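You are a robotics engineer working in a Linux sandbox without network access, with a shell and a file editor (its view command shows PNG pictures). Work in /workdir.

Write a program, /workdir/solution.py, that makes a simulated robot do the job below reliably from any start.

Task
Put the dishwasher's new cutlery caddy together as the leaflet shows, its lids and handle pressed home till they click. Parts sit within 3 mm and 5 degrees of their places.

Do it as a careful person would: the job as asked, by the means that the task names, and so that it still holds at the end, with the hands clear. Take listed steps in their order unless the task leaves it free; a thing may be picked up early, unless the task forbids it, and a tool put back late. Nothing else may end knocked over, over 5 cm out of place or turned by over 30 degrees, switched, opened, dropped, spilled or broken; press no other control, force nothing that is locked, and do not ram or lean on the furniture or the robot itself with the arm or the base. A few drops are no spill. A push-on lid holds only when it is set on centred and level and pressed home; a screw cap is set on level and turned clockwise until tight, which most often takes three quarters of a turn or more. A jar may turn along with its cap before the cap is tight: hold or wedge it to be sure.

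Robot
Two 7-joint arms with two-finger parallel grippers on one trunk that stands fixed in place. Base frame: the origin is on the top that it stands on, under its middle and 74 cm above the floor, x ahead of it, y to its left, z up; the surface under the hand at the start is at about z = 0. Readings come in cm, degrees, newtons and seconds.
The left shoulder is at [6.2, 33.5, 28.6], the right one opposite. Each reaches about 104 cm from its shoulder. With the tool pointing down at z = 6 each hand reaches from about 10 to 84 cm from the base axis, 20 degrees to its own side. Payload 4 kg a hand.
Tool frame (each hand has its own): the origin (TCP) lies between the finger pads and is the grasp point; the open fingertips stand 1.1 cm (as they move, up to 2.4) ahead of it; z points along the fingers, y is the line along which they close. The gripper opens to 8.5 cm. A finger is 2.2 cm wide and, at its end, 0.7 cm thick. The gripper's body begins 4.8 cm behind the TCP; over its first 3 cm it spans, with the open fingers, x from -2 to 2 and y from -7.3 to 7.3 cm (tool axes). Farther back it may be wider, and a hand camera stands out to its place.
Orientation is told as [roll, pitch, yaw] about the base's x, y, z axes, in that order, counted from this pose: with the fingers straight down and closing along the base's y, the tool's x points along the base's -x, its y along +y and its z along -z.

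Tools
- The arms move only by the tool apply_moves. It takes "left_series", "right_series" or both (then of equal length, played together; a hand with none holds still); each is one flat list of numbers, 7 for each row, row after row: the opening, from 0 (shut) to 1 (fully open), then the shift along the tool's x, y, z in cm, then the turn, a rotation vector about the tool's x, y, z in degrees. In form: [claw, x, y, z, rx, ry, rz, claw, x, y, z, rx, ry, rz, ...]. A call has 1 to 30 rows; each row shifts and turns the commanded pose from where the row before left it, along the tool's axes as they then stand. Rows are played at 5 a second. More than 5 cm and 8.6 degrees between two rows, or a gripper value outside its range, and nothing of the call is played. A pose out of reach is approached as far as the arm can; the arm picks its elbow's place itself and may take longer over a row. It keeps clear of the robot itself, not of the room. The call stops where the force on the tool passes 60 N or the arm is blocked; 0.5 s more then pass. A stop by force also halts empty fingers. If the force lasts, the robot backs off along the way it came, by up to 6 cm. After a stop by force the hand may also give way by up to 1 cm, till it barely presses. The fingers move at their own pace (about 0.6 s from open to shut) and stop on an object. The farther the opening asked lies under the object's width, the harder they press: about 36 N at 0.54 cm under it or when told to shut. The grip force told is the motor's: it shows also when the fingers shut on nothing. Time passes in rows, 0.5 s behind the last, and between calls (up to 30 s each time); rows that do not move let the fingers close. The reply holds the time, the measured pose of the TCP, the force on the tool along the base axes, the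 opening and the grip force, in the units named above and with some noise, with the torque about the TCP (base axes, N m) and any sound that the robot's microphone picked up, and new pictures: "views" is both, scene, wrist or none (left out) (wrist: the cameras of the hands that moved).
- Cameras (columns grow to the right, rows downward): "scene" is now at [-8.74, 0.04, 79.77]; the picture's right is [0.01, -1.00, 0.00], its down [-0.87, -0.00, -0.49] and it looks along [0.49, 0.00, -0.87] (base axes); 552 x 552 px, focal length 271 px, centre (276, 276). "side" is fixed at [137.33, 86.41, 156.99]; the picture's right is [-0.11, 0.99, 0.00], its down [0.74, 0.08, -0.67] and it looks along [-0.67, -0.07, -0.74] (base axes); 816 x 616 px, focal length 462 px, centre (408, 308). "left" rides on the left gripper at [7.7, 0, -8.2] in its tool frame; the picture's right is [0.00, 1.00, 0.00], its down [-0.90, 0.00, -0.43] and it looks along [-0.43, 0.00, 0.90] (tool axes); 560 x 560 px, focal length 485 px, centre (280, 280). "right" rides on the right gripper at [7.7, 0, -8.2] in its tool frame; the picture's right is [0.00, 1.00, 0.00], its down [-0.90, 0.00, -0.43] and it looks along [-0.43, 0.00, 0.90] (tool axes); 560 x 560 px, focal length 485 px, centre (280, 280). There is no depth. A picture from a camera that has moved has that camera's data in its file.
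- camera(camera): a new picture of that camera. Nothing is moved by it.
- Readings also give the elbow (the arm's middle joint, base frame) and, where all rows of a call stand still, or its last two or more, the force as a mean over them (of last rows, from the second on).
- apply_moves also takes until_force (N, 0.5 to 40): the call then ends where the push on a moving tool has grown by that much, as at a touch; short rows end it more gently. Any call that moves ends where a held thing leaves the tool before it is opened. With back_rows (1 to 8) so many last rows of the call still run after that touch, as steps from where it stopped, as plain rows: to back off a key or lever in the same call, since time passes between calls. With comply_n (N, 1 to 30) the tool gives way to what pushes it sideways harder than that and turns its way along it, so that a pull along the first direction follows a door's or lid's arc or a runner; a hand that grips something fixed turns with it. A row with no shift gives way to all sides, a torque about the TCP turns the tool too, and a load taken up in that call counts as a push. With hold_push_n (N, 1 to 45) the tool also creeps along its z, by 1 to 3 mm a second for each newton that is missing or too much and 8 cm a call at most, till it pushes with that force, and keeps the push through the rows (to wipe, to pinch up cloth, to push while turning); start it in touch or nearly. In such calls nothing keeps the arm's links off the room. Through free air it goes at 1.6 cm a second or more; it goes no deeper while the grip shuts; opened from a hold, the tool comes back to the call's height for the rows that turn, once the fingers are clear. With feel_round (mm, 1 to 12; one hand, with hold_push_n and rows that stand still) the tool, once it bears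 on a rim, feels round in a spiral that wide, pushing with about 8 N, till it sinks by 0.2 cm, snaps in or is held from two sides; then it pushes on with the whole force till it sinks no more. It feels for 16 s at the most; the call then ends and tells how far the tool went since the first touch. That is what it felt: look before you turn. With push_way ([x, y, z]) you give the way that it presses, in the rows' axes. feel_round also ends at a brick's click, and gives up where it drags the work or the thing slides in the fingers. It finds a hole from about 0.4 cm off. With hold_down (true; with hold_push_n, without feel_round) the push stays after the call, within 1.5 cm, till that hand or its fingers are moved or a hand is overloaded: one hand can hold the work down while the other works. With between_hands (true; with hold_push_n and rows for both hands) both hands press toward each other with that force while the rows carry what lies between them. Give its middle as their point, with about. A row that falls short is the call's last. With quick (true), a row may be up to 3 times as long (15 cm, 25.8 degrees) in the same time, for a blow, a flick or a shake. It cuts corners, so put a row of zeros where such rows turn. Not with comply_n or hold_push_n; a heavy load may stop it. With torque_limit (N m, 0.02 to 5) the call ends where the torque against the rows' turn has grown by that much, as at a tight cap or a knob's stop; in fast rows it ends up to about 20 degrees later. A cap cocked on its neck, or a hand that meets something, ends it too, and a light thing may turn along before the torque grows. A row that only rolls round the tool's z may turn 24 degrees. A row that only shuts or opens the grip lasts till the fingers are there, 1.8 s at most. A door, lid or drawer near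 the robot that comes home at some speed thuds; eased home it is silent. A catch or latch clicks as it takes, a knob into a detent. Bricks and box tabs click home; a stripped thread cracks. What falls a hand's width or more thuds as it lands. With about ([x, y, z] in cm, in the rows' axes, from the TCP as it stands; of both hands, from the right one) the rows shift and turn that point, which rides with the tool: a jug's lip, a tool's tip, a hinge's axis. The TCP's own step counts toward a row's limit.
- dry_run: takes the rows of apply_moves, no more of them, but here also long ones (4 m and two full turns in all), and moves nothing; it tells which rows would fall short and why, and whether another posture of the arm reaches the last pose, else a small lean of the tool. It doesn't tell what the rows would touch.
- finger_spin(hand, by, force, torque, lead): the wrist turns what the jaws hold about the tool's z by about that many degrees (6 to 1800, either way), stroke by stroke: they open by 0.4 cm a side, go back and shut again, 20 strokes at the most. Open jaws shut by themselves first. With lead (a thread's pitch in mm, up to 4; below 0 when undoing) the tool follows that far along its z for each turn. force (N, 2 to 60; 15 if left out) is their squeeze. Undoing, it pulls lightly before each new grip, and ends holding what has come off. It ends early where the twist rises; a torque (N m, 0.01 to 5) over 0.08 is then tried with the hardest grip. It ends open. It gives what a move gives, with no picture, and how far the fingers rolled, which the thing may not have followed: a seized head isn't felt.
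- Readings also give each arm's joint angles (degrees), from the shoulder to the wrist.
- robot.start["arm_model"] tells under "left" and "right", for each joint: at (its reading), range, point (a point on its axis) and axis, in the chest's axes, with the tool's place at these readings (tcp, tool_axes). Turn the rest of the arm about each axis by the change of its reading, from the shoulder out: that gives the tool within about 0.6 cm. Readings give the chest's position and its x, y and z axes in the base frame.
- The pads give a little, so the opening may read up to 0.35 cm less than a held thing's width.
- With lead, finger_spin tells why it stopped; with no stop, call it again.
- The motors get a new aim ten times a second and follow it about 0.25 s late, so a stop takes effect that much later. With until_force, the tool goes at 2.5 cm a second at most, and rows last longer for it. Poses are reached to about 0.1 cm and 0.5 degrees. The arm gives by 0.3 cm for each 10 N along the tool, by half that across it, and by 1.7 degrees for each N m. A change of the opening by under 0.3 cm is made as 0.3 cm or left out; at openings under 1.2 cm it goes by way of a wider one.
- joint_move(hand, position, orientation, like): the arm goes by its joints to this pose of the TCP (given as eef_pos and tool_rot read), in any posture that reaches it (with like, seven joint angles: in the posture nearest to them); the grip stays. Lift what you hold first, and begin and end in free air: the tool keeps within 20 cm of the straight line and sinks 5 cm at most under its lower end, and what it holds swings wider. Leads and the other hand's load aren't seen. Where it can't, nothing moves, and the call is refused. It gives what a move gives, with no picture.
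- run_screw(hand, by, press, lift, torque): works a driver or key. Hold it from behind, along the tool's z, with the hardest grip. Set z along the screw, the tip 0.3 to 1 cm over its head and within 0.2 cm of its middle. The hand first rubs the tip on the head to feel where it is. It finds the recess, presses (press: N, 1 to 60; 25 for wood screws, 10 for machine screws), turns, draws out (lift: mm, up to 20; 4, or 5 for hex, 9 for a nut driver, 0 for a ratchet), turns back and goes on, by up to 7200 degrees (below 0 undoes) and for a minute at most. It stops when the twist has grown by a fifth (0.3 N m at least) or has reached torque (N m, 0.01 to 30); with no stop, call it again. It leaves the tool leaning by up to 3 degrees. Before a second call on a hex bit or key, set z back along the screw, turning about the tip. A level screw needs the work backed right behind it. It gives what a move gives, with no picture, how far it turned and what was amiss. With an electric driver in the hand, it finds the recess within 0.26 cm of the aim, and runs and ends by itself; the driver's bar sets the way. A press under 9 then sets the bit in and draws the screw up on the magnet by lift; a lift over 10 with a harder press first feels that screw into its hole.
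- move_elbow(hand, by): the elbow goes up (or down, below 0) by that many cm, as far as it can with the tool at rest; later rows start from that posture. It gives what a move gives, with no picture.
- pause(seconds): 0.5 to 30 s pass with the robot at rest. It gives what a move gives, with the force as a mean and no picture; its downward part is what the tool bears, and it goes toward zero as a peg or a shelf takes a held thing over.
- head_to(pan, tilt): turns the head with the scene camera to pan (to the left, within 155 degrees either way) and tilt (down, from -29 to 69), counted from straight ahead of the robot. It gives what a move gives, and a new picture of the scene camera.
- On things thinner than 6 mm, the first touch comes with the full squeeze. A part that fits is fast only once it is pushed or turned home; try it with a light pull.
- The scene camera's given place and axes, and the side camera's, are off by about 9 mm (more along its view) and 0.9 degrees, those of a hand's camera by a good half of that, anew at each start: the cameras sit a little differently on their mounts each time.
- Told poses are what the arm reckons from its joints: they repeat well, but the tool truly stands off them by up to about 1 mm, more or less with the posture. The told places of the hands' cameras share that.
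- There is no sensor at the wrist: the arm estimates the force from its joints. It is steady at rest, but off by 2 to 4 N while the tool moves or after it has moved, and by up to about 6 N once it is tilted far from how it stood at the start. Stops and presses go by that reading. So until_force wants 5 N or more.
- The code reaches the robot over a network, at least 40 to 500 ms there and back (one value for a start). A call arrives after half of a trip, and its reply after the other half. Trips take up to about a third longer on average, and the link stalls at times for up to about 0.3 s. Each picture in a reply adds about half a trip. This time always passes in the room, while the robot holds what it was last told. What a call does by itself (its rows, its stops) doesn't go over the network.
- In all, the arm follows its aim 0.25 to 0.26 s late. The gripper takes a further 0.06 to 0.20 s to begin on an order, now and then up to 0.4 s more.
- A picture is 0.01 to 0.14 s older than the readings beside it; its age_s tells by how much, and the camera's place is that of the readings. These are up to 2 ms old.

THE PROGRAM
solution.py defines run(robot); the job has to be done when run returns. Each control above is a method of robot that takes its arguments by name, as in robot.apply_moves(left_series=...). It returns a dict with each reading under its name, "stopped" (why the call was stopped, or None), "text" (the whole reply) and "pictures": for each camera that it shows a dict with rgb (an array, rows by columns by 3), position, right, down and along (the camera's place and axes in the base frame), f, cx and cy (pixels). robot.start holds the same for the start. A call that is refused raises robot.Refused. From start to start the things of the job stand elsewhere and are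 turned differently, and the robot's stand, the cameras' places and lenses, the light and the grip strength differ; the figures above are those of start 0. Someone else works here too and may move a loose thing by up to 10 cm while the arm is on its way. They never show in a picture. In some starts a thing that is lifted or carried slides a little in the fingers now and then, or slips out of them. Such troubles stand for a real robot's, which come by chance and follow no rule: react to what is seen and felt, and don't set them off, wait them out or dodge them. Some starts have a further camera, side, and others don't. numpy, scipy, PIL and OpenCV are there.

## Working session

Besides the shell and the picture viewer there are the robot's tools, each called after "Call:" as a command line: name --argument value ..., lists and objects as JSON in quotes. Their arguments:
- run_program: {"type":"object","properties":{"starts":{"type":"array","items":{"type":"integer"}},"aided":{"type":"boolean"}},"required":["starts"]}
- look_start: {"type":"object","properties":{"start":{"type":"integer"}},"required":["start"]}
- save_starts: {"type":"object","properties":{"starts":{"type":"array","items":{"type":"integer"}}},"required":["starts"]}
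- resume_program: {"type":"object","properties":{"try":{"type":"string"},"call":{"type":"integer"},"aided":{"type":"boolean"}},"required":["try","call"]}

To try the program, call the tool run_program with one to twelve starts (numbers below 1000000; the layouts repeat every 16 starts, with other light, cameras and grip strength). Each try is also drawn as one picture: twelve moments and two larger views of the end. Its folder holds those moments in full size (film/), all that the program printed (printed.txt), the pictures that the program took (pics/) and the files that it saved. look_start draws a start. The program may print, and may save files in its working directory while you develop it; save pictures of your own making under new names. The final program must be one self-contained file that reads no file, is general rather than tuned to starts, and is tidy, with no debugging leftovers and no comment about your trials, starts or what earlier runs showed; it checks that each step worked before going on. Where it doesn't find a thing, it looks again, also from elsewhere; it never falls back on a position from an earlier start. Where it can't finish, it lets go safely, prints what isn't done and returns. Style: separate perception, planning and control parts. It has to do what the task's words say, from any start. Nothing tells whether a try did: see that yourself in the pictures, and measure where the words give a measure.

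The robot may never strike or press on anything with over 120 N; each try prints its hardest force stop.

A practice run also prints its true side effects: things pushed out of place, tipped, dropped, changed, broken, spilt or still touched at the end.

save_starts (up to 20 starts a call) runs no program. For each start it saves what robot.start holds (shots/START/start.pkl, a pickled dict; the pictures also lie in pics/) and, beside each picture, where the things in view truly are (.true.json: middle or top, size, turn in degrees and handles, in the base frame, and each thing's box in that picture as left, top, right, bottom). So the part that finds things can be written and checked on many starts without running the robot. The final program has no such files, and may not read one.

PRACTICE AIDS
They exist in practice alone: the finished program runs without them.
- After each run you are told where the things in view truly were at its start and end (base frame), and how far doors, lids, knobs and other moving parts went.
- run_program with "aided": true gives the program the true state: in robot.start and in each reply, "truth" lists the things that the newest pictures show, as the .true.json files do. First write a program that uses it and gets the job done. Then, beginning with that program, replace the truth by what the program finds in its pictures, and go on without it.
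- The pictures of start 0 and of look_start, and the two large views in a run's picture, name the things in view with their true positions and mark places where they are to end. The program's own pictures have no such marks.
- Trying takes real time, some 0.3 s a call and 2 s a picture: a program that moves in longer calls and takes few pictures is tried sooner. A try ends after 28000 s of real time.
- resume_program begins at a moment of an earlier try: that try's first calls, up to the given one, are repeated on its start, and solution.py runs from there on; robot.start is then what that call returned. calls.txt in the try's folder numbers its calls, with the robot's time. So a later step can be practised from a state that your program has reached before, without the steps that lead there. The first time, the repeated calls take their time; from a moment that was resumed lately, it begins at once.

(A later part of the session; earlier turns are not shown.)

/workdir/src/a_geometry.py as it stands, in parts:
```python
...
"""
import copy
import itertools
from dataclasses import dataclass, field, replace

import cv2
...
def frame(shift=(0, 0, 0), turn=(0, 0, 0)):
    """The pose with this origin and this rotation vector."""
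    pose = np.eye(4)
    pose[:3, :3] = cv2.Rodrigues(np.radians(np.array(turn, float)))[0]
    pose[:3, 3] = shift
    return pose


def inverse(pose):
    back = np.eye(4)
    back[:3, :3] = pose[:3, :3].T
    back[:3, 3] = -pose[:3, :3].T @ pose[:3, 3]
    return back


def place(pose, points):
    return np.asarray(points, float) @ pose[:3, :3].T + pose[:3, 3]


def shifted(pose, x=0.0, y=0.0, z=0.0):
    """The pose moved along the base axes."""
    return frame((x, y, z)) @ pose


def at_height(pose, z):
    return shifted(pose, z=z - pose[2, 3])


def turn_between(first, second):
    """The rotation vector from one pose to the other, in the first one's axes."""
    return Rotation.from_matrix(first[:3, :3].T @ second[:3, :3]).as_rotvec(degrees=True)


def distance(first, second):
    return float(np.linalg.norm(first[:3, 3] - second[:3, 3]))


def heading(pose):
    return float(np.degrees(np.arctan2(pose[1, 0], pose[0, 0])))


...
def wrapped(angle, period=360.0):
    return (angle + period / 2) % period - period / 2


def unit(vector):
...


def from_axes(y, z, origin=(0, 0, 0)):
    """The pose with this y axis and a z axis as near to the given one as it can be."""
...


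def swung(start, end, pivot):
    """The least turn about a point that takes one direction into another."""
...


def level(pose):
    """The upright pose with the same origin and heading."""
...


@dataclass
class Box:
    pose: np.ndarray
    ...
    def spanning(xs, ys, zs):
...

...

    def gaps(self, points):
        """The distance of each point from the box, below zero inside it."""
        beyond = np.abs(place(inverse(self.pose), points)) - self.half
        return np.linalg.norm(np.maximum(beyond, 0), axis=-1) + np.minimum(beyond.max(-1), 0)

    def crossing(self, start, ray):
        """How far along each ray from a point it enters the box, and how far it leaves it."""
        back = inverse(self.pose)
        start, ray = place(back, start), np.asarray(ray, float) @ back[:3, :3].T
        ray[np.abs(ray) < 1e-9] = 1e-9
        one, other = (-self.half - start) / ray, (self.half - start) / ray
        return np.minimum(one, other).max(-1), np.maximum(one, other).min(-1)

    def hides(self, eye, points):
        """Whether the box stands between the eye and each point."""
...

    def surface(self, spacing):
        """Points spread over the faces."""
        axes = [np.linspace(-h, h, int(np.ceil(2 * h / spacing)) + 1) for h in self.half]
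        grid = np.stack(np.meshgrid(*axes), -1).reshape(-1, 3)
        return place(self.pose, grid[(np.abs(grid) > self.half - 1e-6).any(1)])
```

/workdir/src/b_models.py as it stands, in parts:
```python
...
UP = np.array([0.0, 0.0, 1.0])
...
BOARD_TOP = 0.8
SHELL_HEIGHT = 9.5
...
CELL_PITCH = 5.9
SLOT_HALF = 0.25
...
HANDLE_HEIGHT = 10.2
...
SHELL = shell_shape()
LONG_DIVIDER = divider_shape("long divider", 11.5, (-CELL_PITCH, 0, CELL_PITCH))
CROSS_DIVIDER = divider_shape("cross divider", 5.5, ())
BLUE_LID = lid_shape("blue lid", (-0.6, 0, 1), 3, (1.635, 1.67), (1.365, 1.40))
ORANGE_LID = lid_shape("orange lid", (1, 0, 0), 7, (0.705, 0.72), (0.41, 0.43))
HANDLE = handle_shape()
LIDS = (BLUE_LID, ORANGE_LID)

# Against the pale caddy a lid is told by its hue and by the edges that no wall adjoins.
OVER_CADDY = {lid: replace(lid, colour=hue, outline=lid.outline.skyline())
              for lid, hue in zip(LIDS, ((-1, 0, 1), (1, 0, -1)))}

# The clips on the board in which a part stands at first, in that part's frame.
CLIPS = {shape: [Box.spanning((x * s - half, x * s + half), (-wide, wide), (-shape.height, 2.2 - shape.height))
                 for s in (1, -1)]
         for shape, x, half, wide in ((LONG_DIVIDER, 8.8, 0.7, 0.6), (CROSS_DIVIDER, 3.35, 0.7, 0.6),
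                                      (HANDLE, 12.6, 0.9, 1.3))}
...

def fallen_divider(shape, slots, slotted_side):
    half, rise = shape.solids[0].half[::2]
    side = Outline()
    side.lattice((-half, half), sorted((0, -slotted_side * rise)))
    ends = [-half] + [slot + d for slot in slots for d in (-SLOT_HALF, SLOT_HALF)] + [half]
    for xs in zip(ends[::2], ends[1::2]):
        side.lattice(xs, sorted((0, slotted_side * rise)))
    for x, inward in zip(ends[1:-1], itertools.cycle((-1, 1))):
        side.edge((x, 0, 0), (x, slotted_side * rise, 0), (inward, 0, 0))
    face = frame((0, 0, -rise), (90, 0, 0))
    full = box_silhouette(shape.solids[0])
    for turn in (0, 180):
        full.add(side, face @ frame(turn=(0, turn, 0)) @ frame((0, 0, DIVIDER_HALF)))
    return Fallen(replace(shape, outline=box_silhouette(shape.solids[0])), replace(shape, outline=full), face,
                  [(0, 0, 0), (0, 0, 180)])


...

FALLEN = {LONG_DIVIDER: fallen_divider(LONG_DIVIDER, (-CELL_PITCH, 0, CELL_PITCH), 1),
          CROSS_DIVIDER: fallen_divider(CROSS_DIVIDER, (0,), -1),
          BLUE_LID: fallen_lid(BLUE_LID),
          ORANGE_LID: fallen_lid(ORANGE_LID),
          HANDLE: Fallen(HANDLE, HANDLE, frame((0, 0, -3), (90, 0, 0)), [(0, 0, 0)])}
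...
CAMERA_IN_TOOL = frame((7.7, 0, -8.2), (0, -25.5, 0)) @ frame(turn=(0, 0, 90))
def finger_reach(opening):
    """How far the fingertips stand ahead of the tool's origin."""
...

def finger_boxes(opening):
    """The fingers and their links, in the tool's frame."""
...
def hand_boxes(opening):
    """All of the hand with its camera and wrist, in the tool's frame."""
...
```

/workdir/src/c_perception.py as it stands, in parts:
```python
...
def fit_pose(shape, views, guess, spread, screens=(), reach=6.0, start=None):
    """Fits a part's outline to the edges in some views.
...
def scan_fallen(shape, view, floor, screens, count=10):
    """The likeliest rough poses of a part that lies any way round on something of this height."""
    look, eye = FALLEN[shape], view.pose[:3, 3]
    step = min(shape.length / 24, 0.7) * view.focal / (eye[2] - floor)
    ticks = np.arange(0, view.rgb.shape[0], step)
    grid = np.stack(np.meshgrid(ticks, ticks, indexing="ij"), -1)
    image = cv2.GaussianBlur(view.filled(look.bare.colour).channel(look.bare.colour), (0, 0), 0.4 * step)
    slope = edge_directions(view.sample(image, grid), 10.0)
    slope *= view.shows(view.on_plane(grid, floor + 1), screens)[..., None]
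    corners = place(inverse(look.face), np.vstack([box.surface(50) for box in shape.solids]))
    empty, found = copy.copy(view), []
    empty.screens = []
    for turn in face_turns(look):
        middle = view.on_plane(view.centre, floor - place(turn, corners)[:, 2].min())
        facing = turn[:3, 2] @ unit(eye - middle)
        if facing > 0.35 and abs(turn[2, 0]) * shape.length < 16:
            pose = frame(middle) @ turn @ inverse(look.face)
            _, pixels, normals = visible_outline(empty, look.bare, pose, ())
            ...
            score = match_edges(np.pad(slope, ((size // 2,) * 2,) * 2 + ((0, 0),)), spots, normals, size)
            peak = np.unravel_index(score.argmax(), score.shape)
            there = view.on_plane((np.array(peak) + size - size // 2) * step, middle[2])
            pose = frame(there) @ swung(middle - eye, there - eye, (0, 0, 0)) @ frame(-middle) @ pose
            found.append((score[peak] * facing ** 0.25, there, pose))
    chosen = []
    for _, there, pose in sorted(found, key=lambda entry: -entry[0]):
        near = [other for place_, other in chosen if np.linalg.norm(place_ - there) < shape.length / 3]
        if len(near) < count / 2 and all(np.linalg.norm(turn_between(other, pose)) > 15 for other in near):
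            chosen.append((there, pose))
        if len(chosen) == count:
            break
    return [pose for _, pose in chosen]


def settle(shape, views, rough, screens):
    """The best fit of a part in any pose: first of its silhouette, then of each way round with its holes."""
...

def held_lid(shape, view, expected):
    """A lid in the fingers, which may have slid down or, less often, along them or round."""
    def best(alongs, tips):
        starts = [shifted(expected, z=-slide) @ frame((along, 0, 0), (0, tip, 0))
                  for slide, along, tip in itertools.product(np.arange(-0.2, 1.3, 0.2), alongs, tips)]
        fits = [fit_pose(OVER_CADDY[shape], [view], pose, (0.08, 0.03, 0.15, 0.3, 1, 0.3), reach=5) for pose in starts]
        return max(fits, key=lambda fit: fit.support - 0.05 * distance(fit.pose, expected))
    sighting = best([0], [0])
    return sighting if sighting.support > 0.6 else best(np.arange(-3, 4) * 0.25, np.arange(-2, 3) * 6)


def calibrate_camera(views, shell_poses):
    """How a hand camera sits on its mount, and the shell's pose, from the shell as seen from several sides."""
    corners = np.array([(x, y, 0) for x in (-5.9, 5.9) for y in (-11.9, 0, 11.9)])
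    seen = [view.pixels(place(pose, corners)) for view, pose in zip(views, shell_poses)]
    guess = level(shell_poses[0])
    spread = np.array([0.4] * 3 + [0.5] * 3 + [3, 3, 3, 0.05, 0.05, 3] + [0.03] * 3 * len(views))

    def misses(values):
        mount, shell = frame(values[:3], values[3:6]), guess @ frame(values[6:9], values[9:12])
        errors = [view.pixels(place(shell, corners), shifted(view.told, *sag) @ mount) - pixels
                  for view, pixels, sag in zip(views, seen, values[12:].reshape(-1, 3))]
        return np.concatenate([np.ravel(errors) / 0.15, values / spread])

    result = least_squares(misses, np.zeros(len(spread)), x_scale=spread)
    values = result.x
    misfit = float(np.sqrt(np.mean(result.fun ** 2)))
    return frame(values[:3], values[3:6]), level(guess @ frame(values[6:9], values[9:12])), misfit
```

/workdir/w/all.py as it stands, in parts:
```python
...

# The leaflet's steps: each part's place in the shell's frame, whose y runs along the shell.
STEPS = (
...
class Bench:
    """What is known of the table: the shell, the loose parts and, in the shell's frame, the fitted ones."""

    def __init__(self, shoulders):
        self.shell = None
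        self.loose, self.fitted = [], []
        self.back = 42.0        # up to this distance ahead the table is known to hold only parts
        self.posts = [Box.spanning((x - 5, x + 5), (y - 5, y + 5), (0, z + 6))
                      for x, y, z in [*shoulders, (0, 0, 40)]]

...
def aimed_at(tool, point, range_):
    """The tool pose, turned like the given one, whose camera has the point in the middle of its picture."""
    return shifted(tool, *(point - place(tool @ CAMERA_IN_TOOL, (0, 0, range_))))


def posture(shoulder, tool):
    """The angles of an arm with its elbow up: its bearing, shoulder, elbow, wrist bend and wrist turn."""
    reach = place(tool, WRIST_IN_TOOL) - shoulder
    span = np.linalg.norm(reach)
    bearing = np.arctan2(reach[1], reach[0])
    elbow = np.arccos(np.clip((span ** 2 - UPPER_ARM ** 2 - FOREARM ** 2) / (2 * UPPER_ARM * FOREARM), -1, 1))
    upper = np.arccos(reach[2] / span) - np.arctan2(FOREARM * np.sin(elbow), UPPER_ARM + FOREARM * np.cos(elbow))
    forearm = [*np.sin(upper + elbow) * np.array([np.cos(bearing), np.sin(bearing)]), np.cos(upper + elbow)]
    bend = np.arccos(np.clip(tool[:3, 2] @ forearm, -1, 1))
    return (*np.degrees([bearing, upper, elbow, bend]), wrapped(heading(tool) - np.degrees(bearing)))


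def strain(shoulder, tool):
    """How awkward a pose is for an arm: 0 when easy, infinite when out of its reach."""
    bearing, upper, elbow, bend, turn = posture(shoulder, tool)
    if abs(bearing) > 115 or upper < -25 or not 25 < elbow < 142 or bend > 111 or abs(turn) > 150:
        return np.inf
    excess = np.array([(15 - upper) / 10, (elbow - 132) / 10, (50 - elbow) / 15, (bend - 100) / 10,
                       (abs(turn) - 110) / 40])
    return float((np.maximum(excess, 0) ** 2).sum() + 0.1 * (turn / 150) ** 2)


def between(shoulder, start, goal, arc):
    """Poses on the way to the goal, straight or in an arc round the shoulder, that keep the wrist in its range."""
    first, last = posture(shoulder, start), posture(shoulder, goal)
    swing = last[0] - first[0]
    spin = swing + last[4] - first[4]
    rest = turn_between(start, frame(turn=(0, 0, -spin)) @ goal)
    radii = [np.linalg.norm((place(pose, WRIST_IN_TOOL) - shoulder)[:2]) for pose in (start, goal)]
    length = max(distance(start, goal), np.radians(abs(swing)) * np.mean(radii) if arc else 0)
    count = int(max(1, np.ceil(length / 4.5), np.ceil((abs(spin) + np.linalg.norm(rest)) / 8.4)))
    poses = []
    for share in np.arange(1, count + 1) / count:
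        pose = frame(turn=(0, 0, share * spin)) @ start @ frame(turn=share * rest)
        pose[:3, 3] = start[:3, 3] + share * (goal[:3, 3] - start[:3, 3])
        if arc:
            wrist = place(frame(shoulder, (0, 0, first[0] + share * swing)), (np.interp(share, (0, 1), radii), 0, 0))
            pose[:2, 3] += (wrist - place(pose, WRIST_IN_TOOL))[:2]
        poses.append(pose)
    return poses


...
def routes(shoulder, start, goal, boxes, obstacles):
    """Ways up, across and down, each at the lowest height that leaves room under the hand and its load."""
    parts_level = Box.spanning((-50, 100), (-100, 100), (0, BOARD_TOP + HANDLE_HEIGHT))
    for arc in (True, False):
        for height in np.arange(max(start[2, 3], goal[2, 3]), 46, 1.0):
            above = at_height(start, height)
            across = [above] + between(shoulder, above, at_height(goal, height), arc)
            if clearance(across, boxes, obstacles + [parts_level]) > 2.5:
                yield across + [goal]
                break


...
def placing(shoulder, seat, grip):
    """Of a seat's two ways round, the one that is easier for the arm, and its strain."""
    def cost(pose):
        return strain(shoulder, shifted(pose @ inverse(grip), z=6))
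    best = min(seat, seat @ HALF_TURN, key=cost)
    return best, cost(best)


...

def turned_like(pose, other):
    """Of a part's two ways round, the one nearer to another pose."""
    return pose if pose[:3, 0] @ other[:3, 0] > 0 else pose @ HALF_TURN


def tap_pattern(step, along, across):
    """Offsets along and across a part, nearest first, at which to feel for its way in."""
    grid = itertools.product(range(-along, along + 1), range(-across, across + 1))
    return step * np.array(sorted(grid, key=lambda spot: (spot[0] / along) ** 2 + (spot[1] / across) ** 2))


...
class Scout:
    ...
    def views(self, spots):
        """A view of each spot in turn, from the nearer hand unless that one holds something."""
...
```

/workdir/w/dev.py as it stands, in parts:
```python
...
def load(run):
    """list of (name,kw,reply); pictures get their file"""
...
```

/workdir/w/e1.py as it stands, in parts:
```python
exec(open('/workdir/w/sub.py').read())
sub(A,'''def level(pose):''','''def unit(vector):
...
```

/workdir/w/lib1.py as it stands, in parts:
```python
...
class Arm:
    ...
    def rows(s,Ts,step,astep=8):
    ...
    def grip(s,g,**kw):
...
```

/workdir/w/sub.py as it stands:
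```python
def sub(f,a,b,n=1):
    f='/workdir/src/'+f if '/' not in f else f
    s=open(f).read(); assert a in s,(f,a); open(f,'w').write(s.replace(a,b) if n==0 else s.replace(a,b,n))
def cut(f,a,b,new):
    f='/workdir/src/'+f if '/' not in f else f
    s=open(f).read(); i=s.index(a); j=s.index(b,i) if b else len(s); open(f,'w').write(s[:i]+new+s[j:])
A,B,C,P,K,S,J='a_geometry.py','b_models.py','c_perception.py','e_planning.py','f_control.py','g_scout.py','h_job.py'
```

```bash
cd /workdir; cp -r src w/src_ctx4
python3 - <<'E'
exec(open('w/sub.py').read())
sub(A,"import copy\nimport itertools\n","import copy\nimport functools\nimport itertools\n")
sub(A,"def turn_between(",'''def backed(tool, by):
    """The tool's pose drawn back along its fingers."""
    return tool @ frame((0, 0, -by))


def turn_between(''')
sub(A,"def distance(",'''def angle_between(first, second):
    return float(np.degrees(np.arccos(np.clip((np.sum(first[:3, :3] * second[:3, :3]) - 1) / 2, -1, 1))))


def distance(''')
cut(A,"    def gaps(self","    def crossing(","")
cut(A,"    def surface(self",None,'''    def corners(self):
        return place(self.pose, self.half * list(itertools.product((-1, 1), repeat=3)))


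def corners_of(boxes):
    return np.vstack([box.corners() for box in boxes])


def clearance(poses, boxes, obstacles):
    """The least gap, up to 5, between the obstacles and some boxes that ride through these poses."""
    moving = (np.array(poses)[:, None] @ np.array([box.pose for box in boxes])).reshape(-1, 1, 4, 4)
    seen = (np.array([inverse(box.pose) for box in obstacles]) @ moving).reshape(-1, 4, 4)
    own = np.tile([box.half for box in boxes], (len(poses), 1)).repeat(len(obstacles), 0)
    other = np.tile([box.half for box in obstacles], (len(moving), 1))
    offsets, edges = seen[:, :3, 3:], seen[:, :3, :3] * own[:, None]
    near = (np.abs(offsets[..., 0]) - other - np.abs(edges).sum(2)).max(1) < 5
    turned = seen[near, :3, :3].transpose(0, 2, 1)
    fixed = np.broadcast_to(np.eye(3), turned.shape)
    axes = np.concatenate([fixed, turned, np.cross(fixed[:, :, None], turned[:, None]).reshape(-1, 9, 3)], 1)
    lengths = np.linalg.norm(axes, axis=2)
    gaps = (np.abs(axes @ offsets[near]).sum(2) - np.abs(axes @ edges[near]).sum(2)
            - (np.abs(axes) * other[near, None]).sum(2)) / np.maximum(lengths, 1e-3)
    return float(np.where(lengths > 1e-3, gaps, -np.inf).max(1).min(initial=5.0))
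''')
sub(C,"np.vstack([box.surface(50) for box in shape.solids])","corners_of(shape.solids)")
sub(C,"np.linalg.norm(turn_between(other, pose)) > 15","angle_between(other, pose) > 15")
sub(B,"LIDS = (BLUE_LID, ORANGE_LID)\n","""LIDS = (BLUE_LID, ORANGE_LID)

SHELL_WALLS = [Box.spanning(np.multiply(xs, s), np.multiply(ys, s), (low, 0)) for s in (1, -1) for xs, ys, low in (
    ((5.6, 5.9), (-11.9, 11.9), -SHELL_HEIGHT), ((-5.9, 5.9), (11.6, 11.9), -SHELL_HEIGHT),
    ((-1.12, 1.12), (11.9, 13.35), -3))]

# Where a divider's slots are, and whether they open to the top (1) or to the bottom (-1).
SLOTS = {LONG_DIVIDER: ((-CELL_PITCH, 0, CELL_PITCH), 1), CROSS_DIVIDER: ((0,), -1)}
""")
sub(B,"def fallen_divider(shape, slots, slotted_side):\n","def fallen_divider(shape):\n    slots, slotted_side = SLOTS[shape]\n")
sub(B,"fallen_divider(LONG_DIVIDER, (-CELL_PITCH, 0, CELL_PITCH), 1)","fallen_divider(LONG_DIVIDER)")
sub(B,"fallen_divider(CROSS_DIVIDER, (0,), -1)","fallen_divider(CROSS_DIVIDER)")
cut(C,"def held_lid(","def calibrate_camera(",'''def locate(shape, views, guess, floors, screens):
    """A part in any pose: near a guess or else lying anywhere in the first view on one of some heights."""
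    best = settle(shape, views, guess, screens)
    for floor in floors:
        if best.support < 0.8:
            fits = [settle(shape, views, rough, screens) for rough in scan_fallen(shape, views[0], floor, screens)]
            best = max([best, *fits], key=lambda fit: fit.support)
    return replace(best, pose=turned_like(best.pose, guess))


def held_lid(shape, view, expected, closing):
    """A lid in fingers that close along its x (0) or y (1). It may have slid down, along them or round."""
    pinched, free = np.eye(3)[[closing, 1 - closing]]
    spread = np.concatenate([0.03 * pinched + 0.08 * free + 0.15 * UP, pinched + 0.3 * free + (0.3 if closing else 2) * UP])

    def best(alongs, tips):
        starts = [shifted(expected, z=-slide) @ frame(along * free, tip * pinched)
                  for slide, along, tip in itertools.product(np.arange(-0.2, 1.3, 0.2), alongs, tips)]
        fits = [fit_pose(OVER_CADDY[shape], [view], pose, spread, reach=5) for pose in starts]
        return max(fits, key=lambda fit: fit.support - 0.05 * distance(fit.pose, expected))
    sighting = best([0], [0])
    return sighting if sighting.support > 0.6 else best(np.arange(-3, 4) * 0.25, np.arange(-2, 3) * 6)


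''')
sub(A,"@dataclass\nclass Box",'''def turned_like(pose, other):
    """Of a part's two ways round, the one nearer to another pose."""
    return min(pose, pose @ frame(turn=(0, 0, 180)), key=lambda way: angle_between(way, other))


@dataclass
class Box''')
E
cat > src/d_grasps.py <<'E'


# ----------------------------------------------------------------------------------------------
# Planning: the ways to hold a part
# ----------------------------------------------------------------------------------------------

@dataclass(eq=False)
class Grasp:
    pose: np.ndarray        # of the tool in the part's frame, with the fingers shut
    width: float
    opening: float          # of the fingers as they come and go
    depth: float            # how far they reach over the part
    cost: float
    final: bool = False     # whether the part can be set in when it is held so
    skew: float = 0.0       # by how much the fingers turn the part as they shut

    @functools.cached_property
    def entry(self):
        """The pose to which the tool comes with open fingers."""
        if self.final:
            return self.pose
        pivot = frame((0, 0, finger_reach(self.width) - self.depth / 2), (self.skew, 0, 0))
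        return self.pose @ pivot @ frame((0, 0, self.depth / 2 - finger_reach(self.opening)))

    @functools.cached_property
    def approach(self):
        return [backed(self.entry, by) for by in (0, 1, 2.5, 5, 8, 11)]


def pointing_down(position, bearing, lean=0.0):
    """The tool pose with the camera's side toward a bearing and the fingers leaning toward that side."""
    return frame(position, (0, 0, bearing)) @ frame(turn=(180, 0, 0)) @ frame(turn=(0, lean, 0))


def from_the_top(top, tips, width, opening, bearing=0, cost=0.0):
    """Grasps, straight and leaning, with the fingers between two heights in a part's frame."""
    middle, grasps = (top + tips) / 2, []
    for lean, turn in itertools.product(range(-30, 31, 6), (0, 180)):
        slant = np.radians(abs(lean))
        beyond = (middle - tips - 1.1 * np.sin(slant)) / np.cos(slant)
        pose = backed(pointing_down((0, 0, middle), bearing + turn, lean), finger_reach(width) - beyond)
        grasps.append(Grasp(pose, width, opening, top - tips, cost + (lean / 15) ** 2, final=True))
    return sorted(grasps, key=lambda grasp: grasp.cost)


FINAL_GRASPS = {
    **dict.fromkeys(SLOTS, from_the_top(0, -3.4, 0.4, 2.2)),
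    **dict.fromkeys(LIDS, from_the_top(1.5, 0.2, 0.5, 2.0) + from_the_top(1.5, 0.2, 3.1, 4.6, bearing=90, cost=2)),
    HANDLE: from_the_top(0, -2.9, 1.6, 4.0)}


def pinches(box, axis):
    """Grasps across one axis of a box, from all round, that give the pads enough to hold."""
    closing, first, second = np.eye(3)[[axis, (axis + 1) % 3, (axis + 2) % 3]]
    width = 2 * box.half[axis]
    pad = np.array([(x, 0, -z) for x in np.linspace(-1, 1, 9) for z in np.arange(0.05, 3, 0.1)])
    for angle in np.radians(np.arange(0, 360, 22.5)):
        way = np.cos(angle) * first + np.sin(angle) * second
        side = np.cross(closing, way)
        span = max(np.abs(side) @ box.half - 1.1, 0)
        for offset in np.linspace(-span, span, 2 * int(np.ceil(span / 2.2)) + 1):
            start = box.pose[:3, 3] + offset * side - 30 * way
            enters, leaves = box.crossing(start, way)
            for depth in (0.7, 1.4, 2.6):
                tips = from_axes(closing, way, start + (enters + depth) * way)
                area = 6.6 * (np.abs(place(inverse(box.pose) @ tips, pad)) < box.half).all(1).mean()
                if area < 1.0 or depth > leaves - enters + 1.0:
                    continue
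                lever = np.linalg.norm(tips[:2, 3])
                for skew in (0, 22, -22, 44, -44) if width < 1 and depth == 1.4 else (0,):
                    opening = width / np.cos(np.radians(skew)) + depth * np.tan(np.radians(abs(skew))) + 1.8
                    for turn in (0, 180):
                        yield Grasp(backed(tips, finger_reach(width)) @ frame(turn=(0, 0, turn)), width, opening, depth,
                                    1 + 4 / area + lever / 10 + (skew / 22) ** 2, skew=skew)


def hooks(shape, slant=np.radians(30)):
    """Grasps on a divider that lies flat: one finger on its end, the edge of the other in the mouth of a slot."""
    slots, slotted_side = SLOTS[shape]
    half, rise = shape.solids[0].half[::2]
    width = (half - slots[-1] - SLOT_HALF) / np.cos(slant)
    for end, face, turn in itertools.product((1, -1), repeat=3):
        mouth = np.array([end * (slots[-1] + SLOT_HALF), slotted_side * rise, 0])
        closing = np.array([end * np.cos(slant), -slotted_side * np.sin(slant), 0])
        outward = np.array([end * np.sin(slant), slotted_side * np.cos(slant), 0])
        middle = FALLEN[shape].face @ from_axes(turn * closing, face * UP, mouth + closing * width / 2 + 0.83 * outward)
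        yield Grasp(backed(middle, finger_reach(width) - 0.15), width - 0.15, width + 2.0, 0.35, 4)


@functools.cache
def catches(shape):
    """The other grasps by which a part can be taken up, however it lies; the best first."""
    grasps = [grasp for box in shape.solids for axis in range(3) if box.half[axis] < 3 for grasp in pinches(box, axis)
              if clearance(grasp.approach[:3], hand_boxes(grasp.opening), shape.solids) > 0.2
              and clearance([grasp.pose], finger_boxes(grasp.width + 0.4), shape.solids) > 0.1]
    return sorted(grasps + (list(hooks(shape)) if shape in SLOTS else []), key=lambda grasp: grasp.cost)


def leaves_room(held, grasp, margin=1.0):
    """Whether a second hand can come to a grasp while the first one holds the part."""
    holder = [box.moved(held.pose) for box in hand_boxes(held.opening)]
    return clearance(grasp.approach, hand_boxes(grasp.opening), holder) > margin


def leads_on(shape, held):
    """Whether a part that is held so can be set in, by this hand or by the other."""
    return held.final or any(leaves_room(held, grasp) for grasp in FINAL_GRASPS[shape])


def successors(shape, held):
    """The grasps with which the other hand may take a part over: final ones, or else such as lead on to one."""
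    if leads_on(shape, replace(held, final=False)):
        return [grasp for grasp in FINAL_GRASPS[shape] if leaves_room(held, grasp)][:12]
    firm = (grasp for grasp in catches(shape) if grasp.depth > 1 and not grasp.skew)
    return list(itertools.islice((grasp for grasp in firm if leaves_room(held, grasp) and leads_on(shape, grasp)), 12))


def closing_axis(grip):
    """The part's axis along which the fingers close, from its pose in the tool's frame."""
    return int(np.abs(grip[1, :3]).argmax())


def jaws_aligned(grip):
    """A part's pose in the tool's frame once the jaws have centred it and squared it up."""
    closing = grip[:3, closing_axis(grip)]
    aligned = swung(closing, (0, np.sign(closing[1]), 0), grip[:3, 3]) @ grip
    aligned[1, 3] = 0
    return aligned
E
cat > src/e_planning.py <<'E'


# ----------------------------------------------------------------------------------------------
# Planning: what is where, and how the arms get there
# ----------------------------------------------------------------------------------------------

UPPER_ARM, FOREARM, WRIST_IN_TOOL = 42.1, 31.4, (0, 0, -31.0)

# The leaflet's steps: each part's seat in the shell's frame, whose y runs along the shell.
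STEPS = (
    [(LONG_DIVIDER, frame((0, 0, -0.05), (0, 0, 90)))]
    + [(CROSS_DIVIDER, frame((0, row * CELL_PITCH, -0.05))) for row in (0, 1, -1)]
    + [(BLUE_LID, frame((2.9 * side, row * CELL_PITCH, 0.3))) for side in (1, -1) for row in (-0.5, 0.5)]
    + [(ORANGE_LID, frame((2.9 * side, -1.5 * side * CELL_PITCH, 0.3))) for side in (1, -1)]
    + [(HANDLE, frame((0, 0, 7.7), (0, 0, 90)))])


@dataclass(eq=False)
class Part:
    shape: Shape
    pose: np.ndarray
    upright: bool = True    # whether it stands on the board or the table as it did at first

    def boxes(self):
        return [box.moved(self.pose) for box in self.shape.solids]

    def moved(self, pose):
        return Part(self.shape, pose @ self.pose, upright=False)

    def face(self):
        return self.pose @ FALLEN[self.shape].face

    def stance(self):
        """Its pose without the lean that its clips allow."""
        return level(self.pose) if self.upright and self.shape in CLIPS else self.pose

    def lowest(self):
        return corners_of(self.boxes())[:, 2].min()


class Bench:
    """What is known of the table: the shell, the loose parts and, in the shell's frame, the fitted ones."""

    def __init__(self, shoulders):
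        self.shell = None
        self.loose, self.fitted = [], []
        self.back = 42.0        # up to this distance ahead the table is known to hold only parts
        self.fixtures = [Box.spanning((x - 5, x + 5), (y - 5, y + 5), (0, z + 6))
                         for x, y, z in [*shoulders, (0, 0, 40)]]

    def note_shell(self, pose):
        self.shell = Part(SHELL, frame(pose[:3, 3], (0, 0, wrapped(heading(pose), 180))))

    def note(self, part):
        self.loose.append(part)
        if part.upright and part.shape in CLIPS:
            self.fixtures += [box.moved(part.stance()) for box in CLIPS[part.shape]]
            self.back = max(self.back, corners_of(part.boxes())[:, 0].max() + 3)

    def forget(self, part):
        self.loose = [other for other in self.loose if other is not part]

    def has_room(self, part):
        """Whether a part could be where it seems to be without running through a known thing."""
        known = self.boxes() + (self.shell.boxes() if part.upright else [])
        return (all(distance(other.pose, part.pose) > 2 for other in self.loose if other.shape is part.shape)
                and clearance([part.pose], part.shape.solids, known) > -0.39 and part.lowest() > -0.7)

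    def on_caddy(self, part):
        return clearance([part.pose], part.shape.solids, self.shell.boxes()) < 0.3

    def covers(self):
        """The fitted lids and the handle, which hide parts of the caddy from above, in the shell's frame."""
        return [box for part in self.fitted if part.shape not in SLOTS for box in part.boxes()]

    def boxes(self, without=None):
        caddy = SHELL_WALLS + [box for part in self.fitted for box in part.boxes()]
        return ([box for part in self.loose if part is not without for box in part.boxes()]
                + ([box.moved(self.shell.pose) for box in caddy] if self.shell else []))

    def obstacles(self, without=None):
        """All known things, the clips, the robot's posts and the room behind the parts, where the leaflet leans."""
        back = max([self.back] + [box.corners()[:, 0].max() + 2 for box in self.boxes()])
        behind = Box.spanning((0, 30), (-90, 90), (0, 31)).moved(frame((back, 0, 0), (0, 30, 0)))
        return self.boxes(without) + self.fixtures + [behind]


def ground(height):
    return Box.spanning((-50, 150), (-150, 150), (-50, height))


def posture(shoulder, tool):
    """The angles of an arm with its elbow up: its bearing, shoulder, elbow, wrist bend and wrist turn."""
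    reach = place(tool, WRIST_IN_TOOL) - shoulder
    span = np.linalg.norm(reach)
    bearing = np.arctan2(reach[1], reach[0])
    elbow = np.arccos(np.clip((span ** 2 - UPPER_ARM ** 2 - FOREARM ** 2) / (2 * UPPER_ARM * FOREARM), -1, 1))
    upper = np.arccos(reach[2] / span) - np.arctan2(FOREARM * np.sin(elbow), UPPER_ARM + FOREARM * np.cos(elbow))
    forearm = [*np.sin(upper + elbow) * np.array([np.cos(bearing), np.sin(bearing)]), np.cos(upper + elbow)]
    bend = np.arccos(np.clip(tool[:3, 2] @ forearm, -1, 1))
    twist = np.arctan2(tool[1, 0] + tool[0, 1], tool[0, 0] - tool[1, 1])
    return (*np.degrees([bearing, upper, elbow, bend]), wrapped(np.degrees(twist - bearing)))


def strain(shoulder, tool):
    """How awkward a pose is for an arm: 0 when easy, infinite when out of its reach."""
    bearing, upper, elbow, bend, turn = posture(shoulder, tool)
    if abs(bearing) > 115 or upper < -25 or not 25 < elbow < 142 or bend > 111 or abs(turn) > 150 or tool[2, 2] > 0.2:
        return np.inf
    excess = np.array([(15 - upper) / 10, (elbow - 132) / 10, (50 - elbow) / 15, (bend - 100) / 10,
                       (abs(turn) - 110) / 40, (tool[2, 2] + 0.5) * 2])
    return float((np.maximum(excess, 0) ** 2).sum() + 0.1 * (turn / 150) ** 2)


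def cheapest_first(ranked):
    """The options of a list that gives each with its cost, but for those that are out of the question."""
    return [option for cost, option in sorted(ranked, key=lambda entry: entry[0]) if cost < np.inf]


def between(shoulder, start, goal, arc):
    """Poses on the way to the goal, straight or in an arc round the shoulder, that keep the wrist in its range."""
    first, last = posture(shoulder, start), posture(shoulder, goal)
    swing = last[0] - first[0]
    spin = swing + last[4] - first[4]
    rest = turn_between(start, frame(turn=(0, 0, -spin)) @ goal)
    radii = [np.linalg.norm((place(pose, WRIST_IN_TOOL) - shoulder)[:2]) for pose in (start, goal)]
    length = max(distance(start, goal), np.radians(abs(swing)) * np.mean(radii) if arc else 0)
    count = int(max(1, np.ceil(length / 4.5), np.ceil((abs(spin) + np.linalg.norm(rest)) / 8.4)))
    poses = []
    for share in np.arange(1, count + 1) / count:
        pose = frame(turn=(0, 0, share * spin)) @ start @ frame(turn=share * rest)
        pose[:3, 3] = start[:3, 3] + share * (goal[:3, 3] - start[:3, 3])
        if arc:
            wrist = place(frame(shoulder, (0, 0, first[0] + share * swing)), (np.interp(share, (0, 1), radii), 0, 0))
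            pose[:2, 3] += (wrist - place(pose, WRIST_IN_TOOL))[:2]
        poses.append(pose)
    return poses


def routes(shoulder, start, goal, boxes, obstacles):
    """Ways up, across and down, each at the lowest height that leaves room under the hand and its load."""
    lowest = max(start[2, 3], goal[2, 3])
    for arc in (True, False):
        for height in np.arange(lowest, max(lowest + 1, 50), 1.0):
            above = at_height(start, height)
            across = [above] + between(shoulder, above, at_height(goal, height), arc)
            if clearance(across, boxes, obstacles + [ground(BOARD_TOP + HANDLE_HEIGHT)]) > 2.5:
                descent = [at_height(goal, z) for z in np.arange(goal[2, 3], height + 1, 2.0)]
                if clearance(descent, boxes, obstacles) > 0.8:
                    yield across + [goal]
                break


def aimed_at(tool, point, range_):
    """The tool pose, turned like the given one, whose camera has the point in the middle of its picture."""
    return shifted(tool, *(point - place(tool @ CAMERA_IN_TOOL, (0, 0, range_))))


def viewpoints(shoulder, point, range_, wish):
    """Poses from which a hand's camera sees a point, by ease and by what a wish makes of turn, lean and eye."""
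    bearing = np.degrees(np.arctan2(point[1] - shoulder[1], point[0] - shoulder[0]))
    ranked = []
    for spin, tip in itertools.product(range(-135, 136, 15), [*range(-60, -10, 10), *range(-10, 25, 5), *range(25, 90, 10)]):
        tool = aimed_at(pointing_down((0, 0, 0), bearing + spin, tip), point, range_)
        ranked.append((strain(shoulder, tool) + wish(spin, tip, (tool @ CAMERA_IN_TOOL)[:3, 3]), tool))
    return cheapest_first(ranked)


def from_above(turn=None, lean=25.0):
    """The wish for a view with the hand turned and leaning about so."""
    def wish(spin, tip, _):
        return ((tip - lean) / 20) ** 2 + (0 if turn is None else ((spin - turn) / 25) ** 2) if -10 <= tip <= 25 else np.inf
    return wish


def facing(part, screens, other_eye):
    """The wish for a free view of a part's broad side, from another direction than that of another eye."""
    face, points = part.face(), place(part.pose, FALLEN[part.shape].bare.outline.rows[::8, :3])

    def wish(_, __, eye):
        sight = unit(eye - face[:3, 3])
        hidden = np.any([box.hides(eye, points) for box in screens], axis=0).mean()
        return (6 * hidden + 12 * max(0, 0.8 - abs(sight @ face[:3, 2])) ** 2
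                + 100 * max(0, sight @ unit(other_eye - face[:3, 3]) - 0.8) ** 2)
    return wish


def placing(shoulder, seat, grip):
    """Of a seat's two ways round, the one that is easier for the arm, and its strain."""
    def cost(pose):
        return strain(shoulder, shifted(pose @ inverse(grip), z=6))
    best = min(seat, seat @ frame(turn=(0, 0, 180)), key=cost)
    return best, cost(best)


def grasp_cost(hand, grasp, tool, seat, failures):
    """What speaks against taking a part with the tool at this pose, to bring it to its seat."""
    onward = placing(hand.shoulder, seat, inverse(grasp.pose))[1] if grasp.final else 6
    again = sum(distance(tool, failed) < 1.5 and angle_between(tool, failed) < 25 for failed in failures)
    return grasp.cost + strain(hand.shoulder, tool) + strain(hand.shoulder, backed(tool, 10)) + onward + 3 * again


def grasp_options(hands, bench, part, seat, failures):
    """The ways to take a part up from where it is, easiest first: each a hand and its grasp."""
    ranked = []
    for grasp in FINAL_GRASPS[part.shape] + ([] if part.upright else catches(part.shape)):
        tool = part.stance() @ grasp.entry
        if tool[2, 2] < -0.5:
            ranked += [(grasp_cost(hand, grasp, tool, seat, failures) + distance(frame(hand.shoulder), tool) / 15,
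                        (hand, grasp)) for hand in hands]
    obstacles, floor = bench.obstacles(without=part), ground(min(BOARD_TOP, part.lowest() + 0.1))
    second_best = []
    for hand, grasp in cheapest_first(ranked):
        tool, boxes = part.stance() @ grasp.entry, hand_boxes(grasp.opening)
        poses = [shifted(tool, z=z) for z in range(0, 15, 2)] if part.upright else part.pose @ np.array(grasp.approach)
        if clearance([tool], boxes, [floor]) > -0.25 and clearance(poses, boxes, obstacles) > 0.25:
            if leads_on(part.shape, grasp):
                yield hand, grasp
            else:
                second_best.append((hand, grasp))
    yield from second_best


def way_out(tool, boxes, obstacles):
    """The direction in which a part that has just been gripped comes free best."""
    def room(way):
        out = [shifted(tool, *(by * way)) for by in (1, 2, 3.5, 5)]
        poses = out + [shifted(out[-1], z=z) for z in range(2, 14, 2)]
        return min(0.3, clearance(poses, boxes, obstacles)) + 0.1 * way[2]
    sideways = [unit((np.cos(angle), np.sin(angle), rise)) for angle in np.arange(8) * np.pi / 4 for rise in (2, 0.8, 0.3)]
    return max([UP, -tool[:3, 2], *sideways], key=room)


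def free_air(bench):
    """Places over the table at which to look at a part or pass it on, each with a cost if it is over the caddy."""
    return [((x, y, z), 2.0 * (np.linalg.norm((bench.shell.pose[:2, 3] - (x, y)) / (10, 16)) < 1))
            for x, y, z in itertools.product((24, 33, 42), (-18, 0, 18), (24, 32))]


def handovers(giver, taker, bench, seat, failures):
    """The ways to pass a held part on, easiest first: each a pose of the giving tool and the other's grasp."""
    held, ranked = giver.grasp, []
    turns = [frame(turn=(roll, 0, yaw)) @ frame(turn=(0, spin, 0))
             for roll, yaw, spin in itertools.product((-25, 0, 25), (-25, 0, 25), range(0, 360, 30))]
    for grasp in successors(giver.load.shape, held):
        line = unit(place(grasp.pose, WRIST_IN_TOOL) - place(held.pose, WRIST_IN_TOOL)) * np.sign(taker.shoulder[1])
        lined_up = inverse(from_axes(line, np.eye(3)[np.abs(line).argmin()], grasp.pose[:3, 3]))
        for (spot, risk), turn in itertools.product(free_air(bench), turns):
            pose = frame(spot) @ turn @ lined_up
            cost = strain(giver.shoulder, pose @ held.pose) + risk
            if cost < np.inf:
                ranked.append((cost + grasp_cost(taker, grasp, pose @ grasp.entry, seat, failures), (pose, grasp)))
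    obstacles = bench.obstacles()
    for pose, grasp in cheapest_first(ranked):
        if clearance(pose @ np.array(grasp.approach), hand_boxes(grasp.opening), obstacles) > 3:
            yield pose @ held.pose, grasp


def resting_places(hand, bench):
    """Tool poses just over free table at which a held part may be put down, nearest first."""
    obstacles, ranked = bench.obstacles(), []
    for x, y, bearing in itertools.product(range(18, 42, 5), range(-40, 41, 5), (0, 90, -90)):
        tool = pointing_down((x, y, 0), bearing)
        tool = shifted(tool, z=BOARD_TOP + 3 - hand.load.moved(tool).lowest())
        if clearance([shifted(tool, z=-3)], hand.boxes(), obstacles) > 2:
            ranked.append((strain(hand.shoulder, tool) + distance(tool, hand.pose) / 20, tool))
    return cheapest_first(ranked)


def tap_pattern(step, along, across):
    """Offsets along and across a part, nearest first, at which to feel for its way in."""
    grid = itertools.product(range(-along, along + 1), range(-across, across + 1))
    return step * np.array(sorted(grid, key=lambda spot: (spot[0] / along) ** 2 + (spot[1] / across) ** 2))
E
```

```text
(no output)
```

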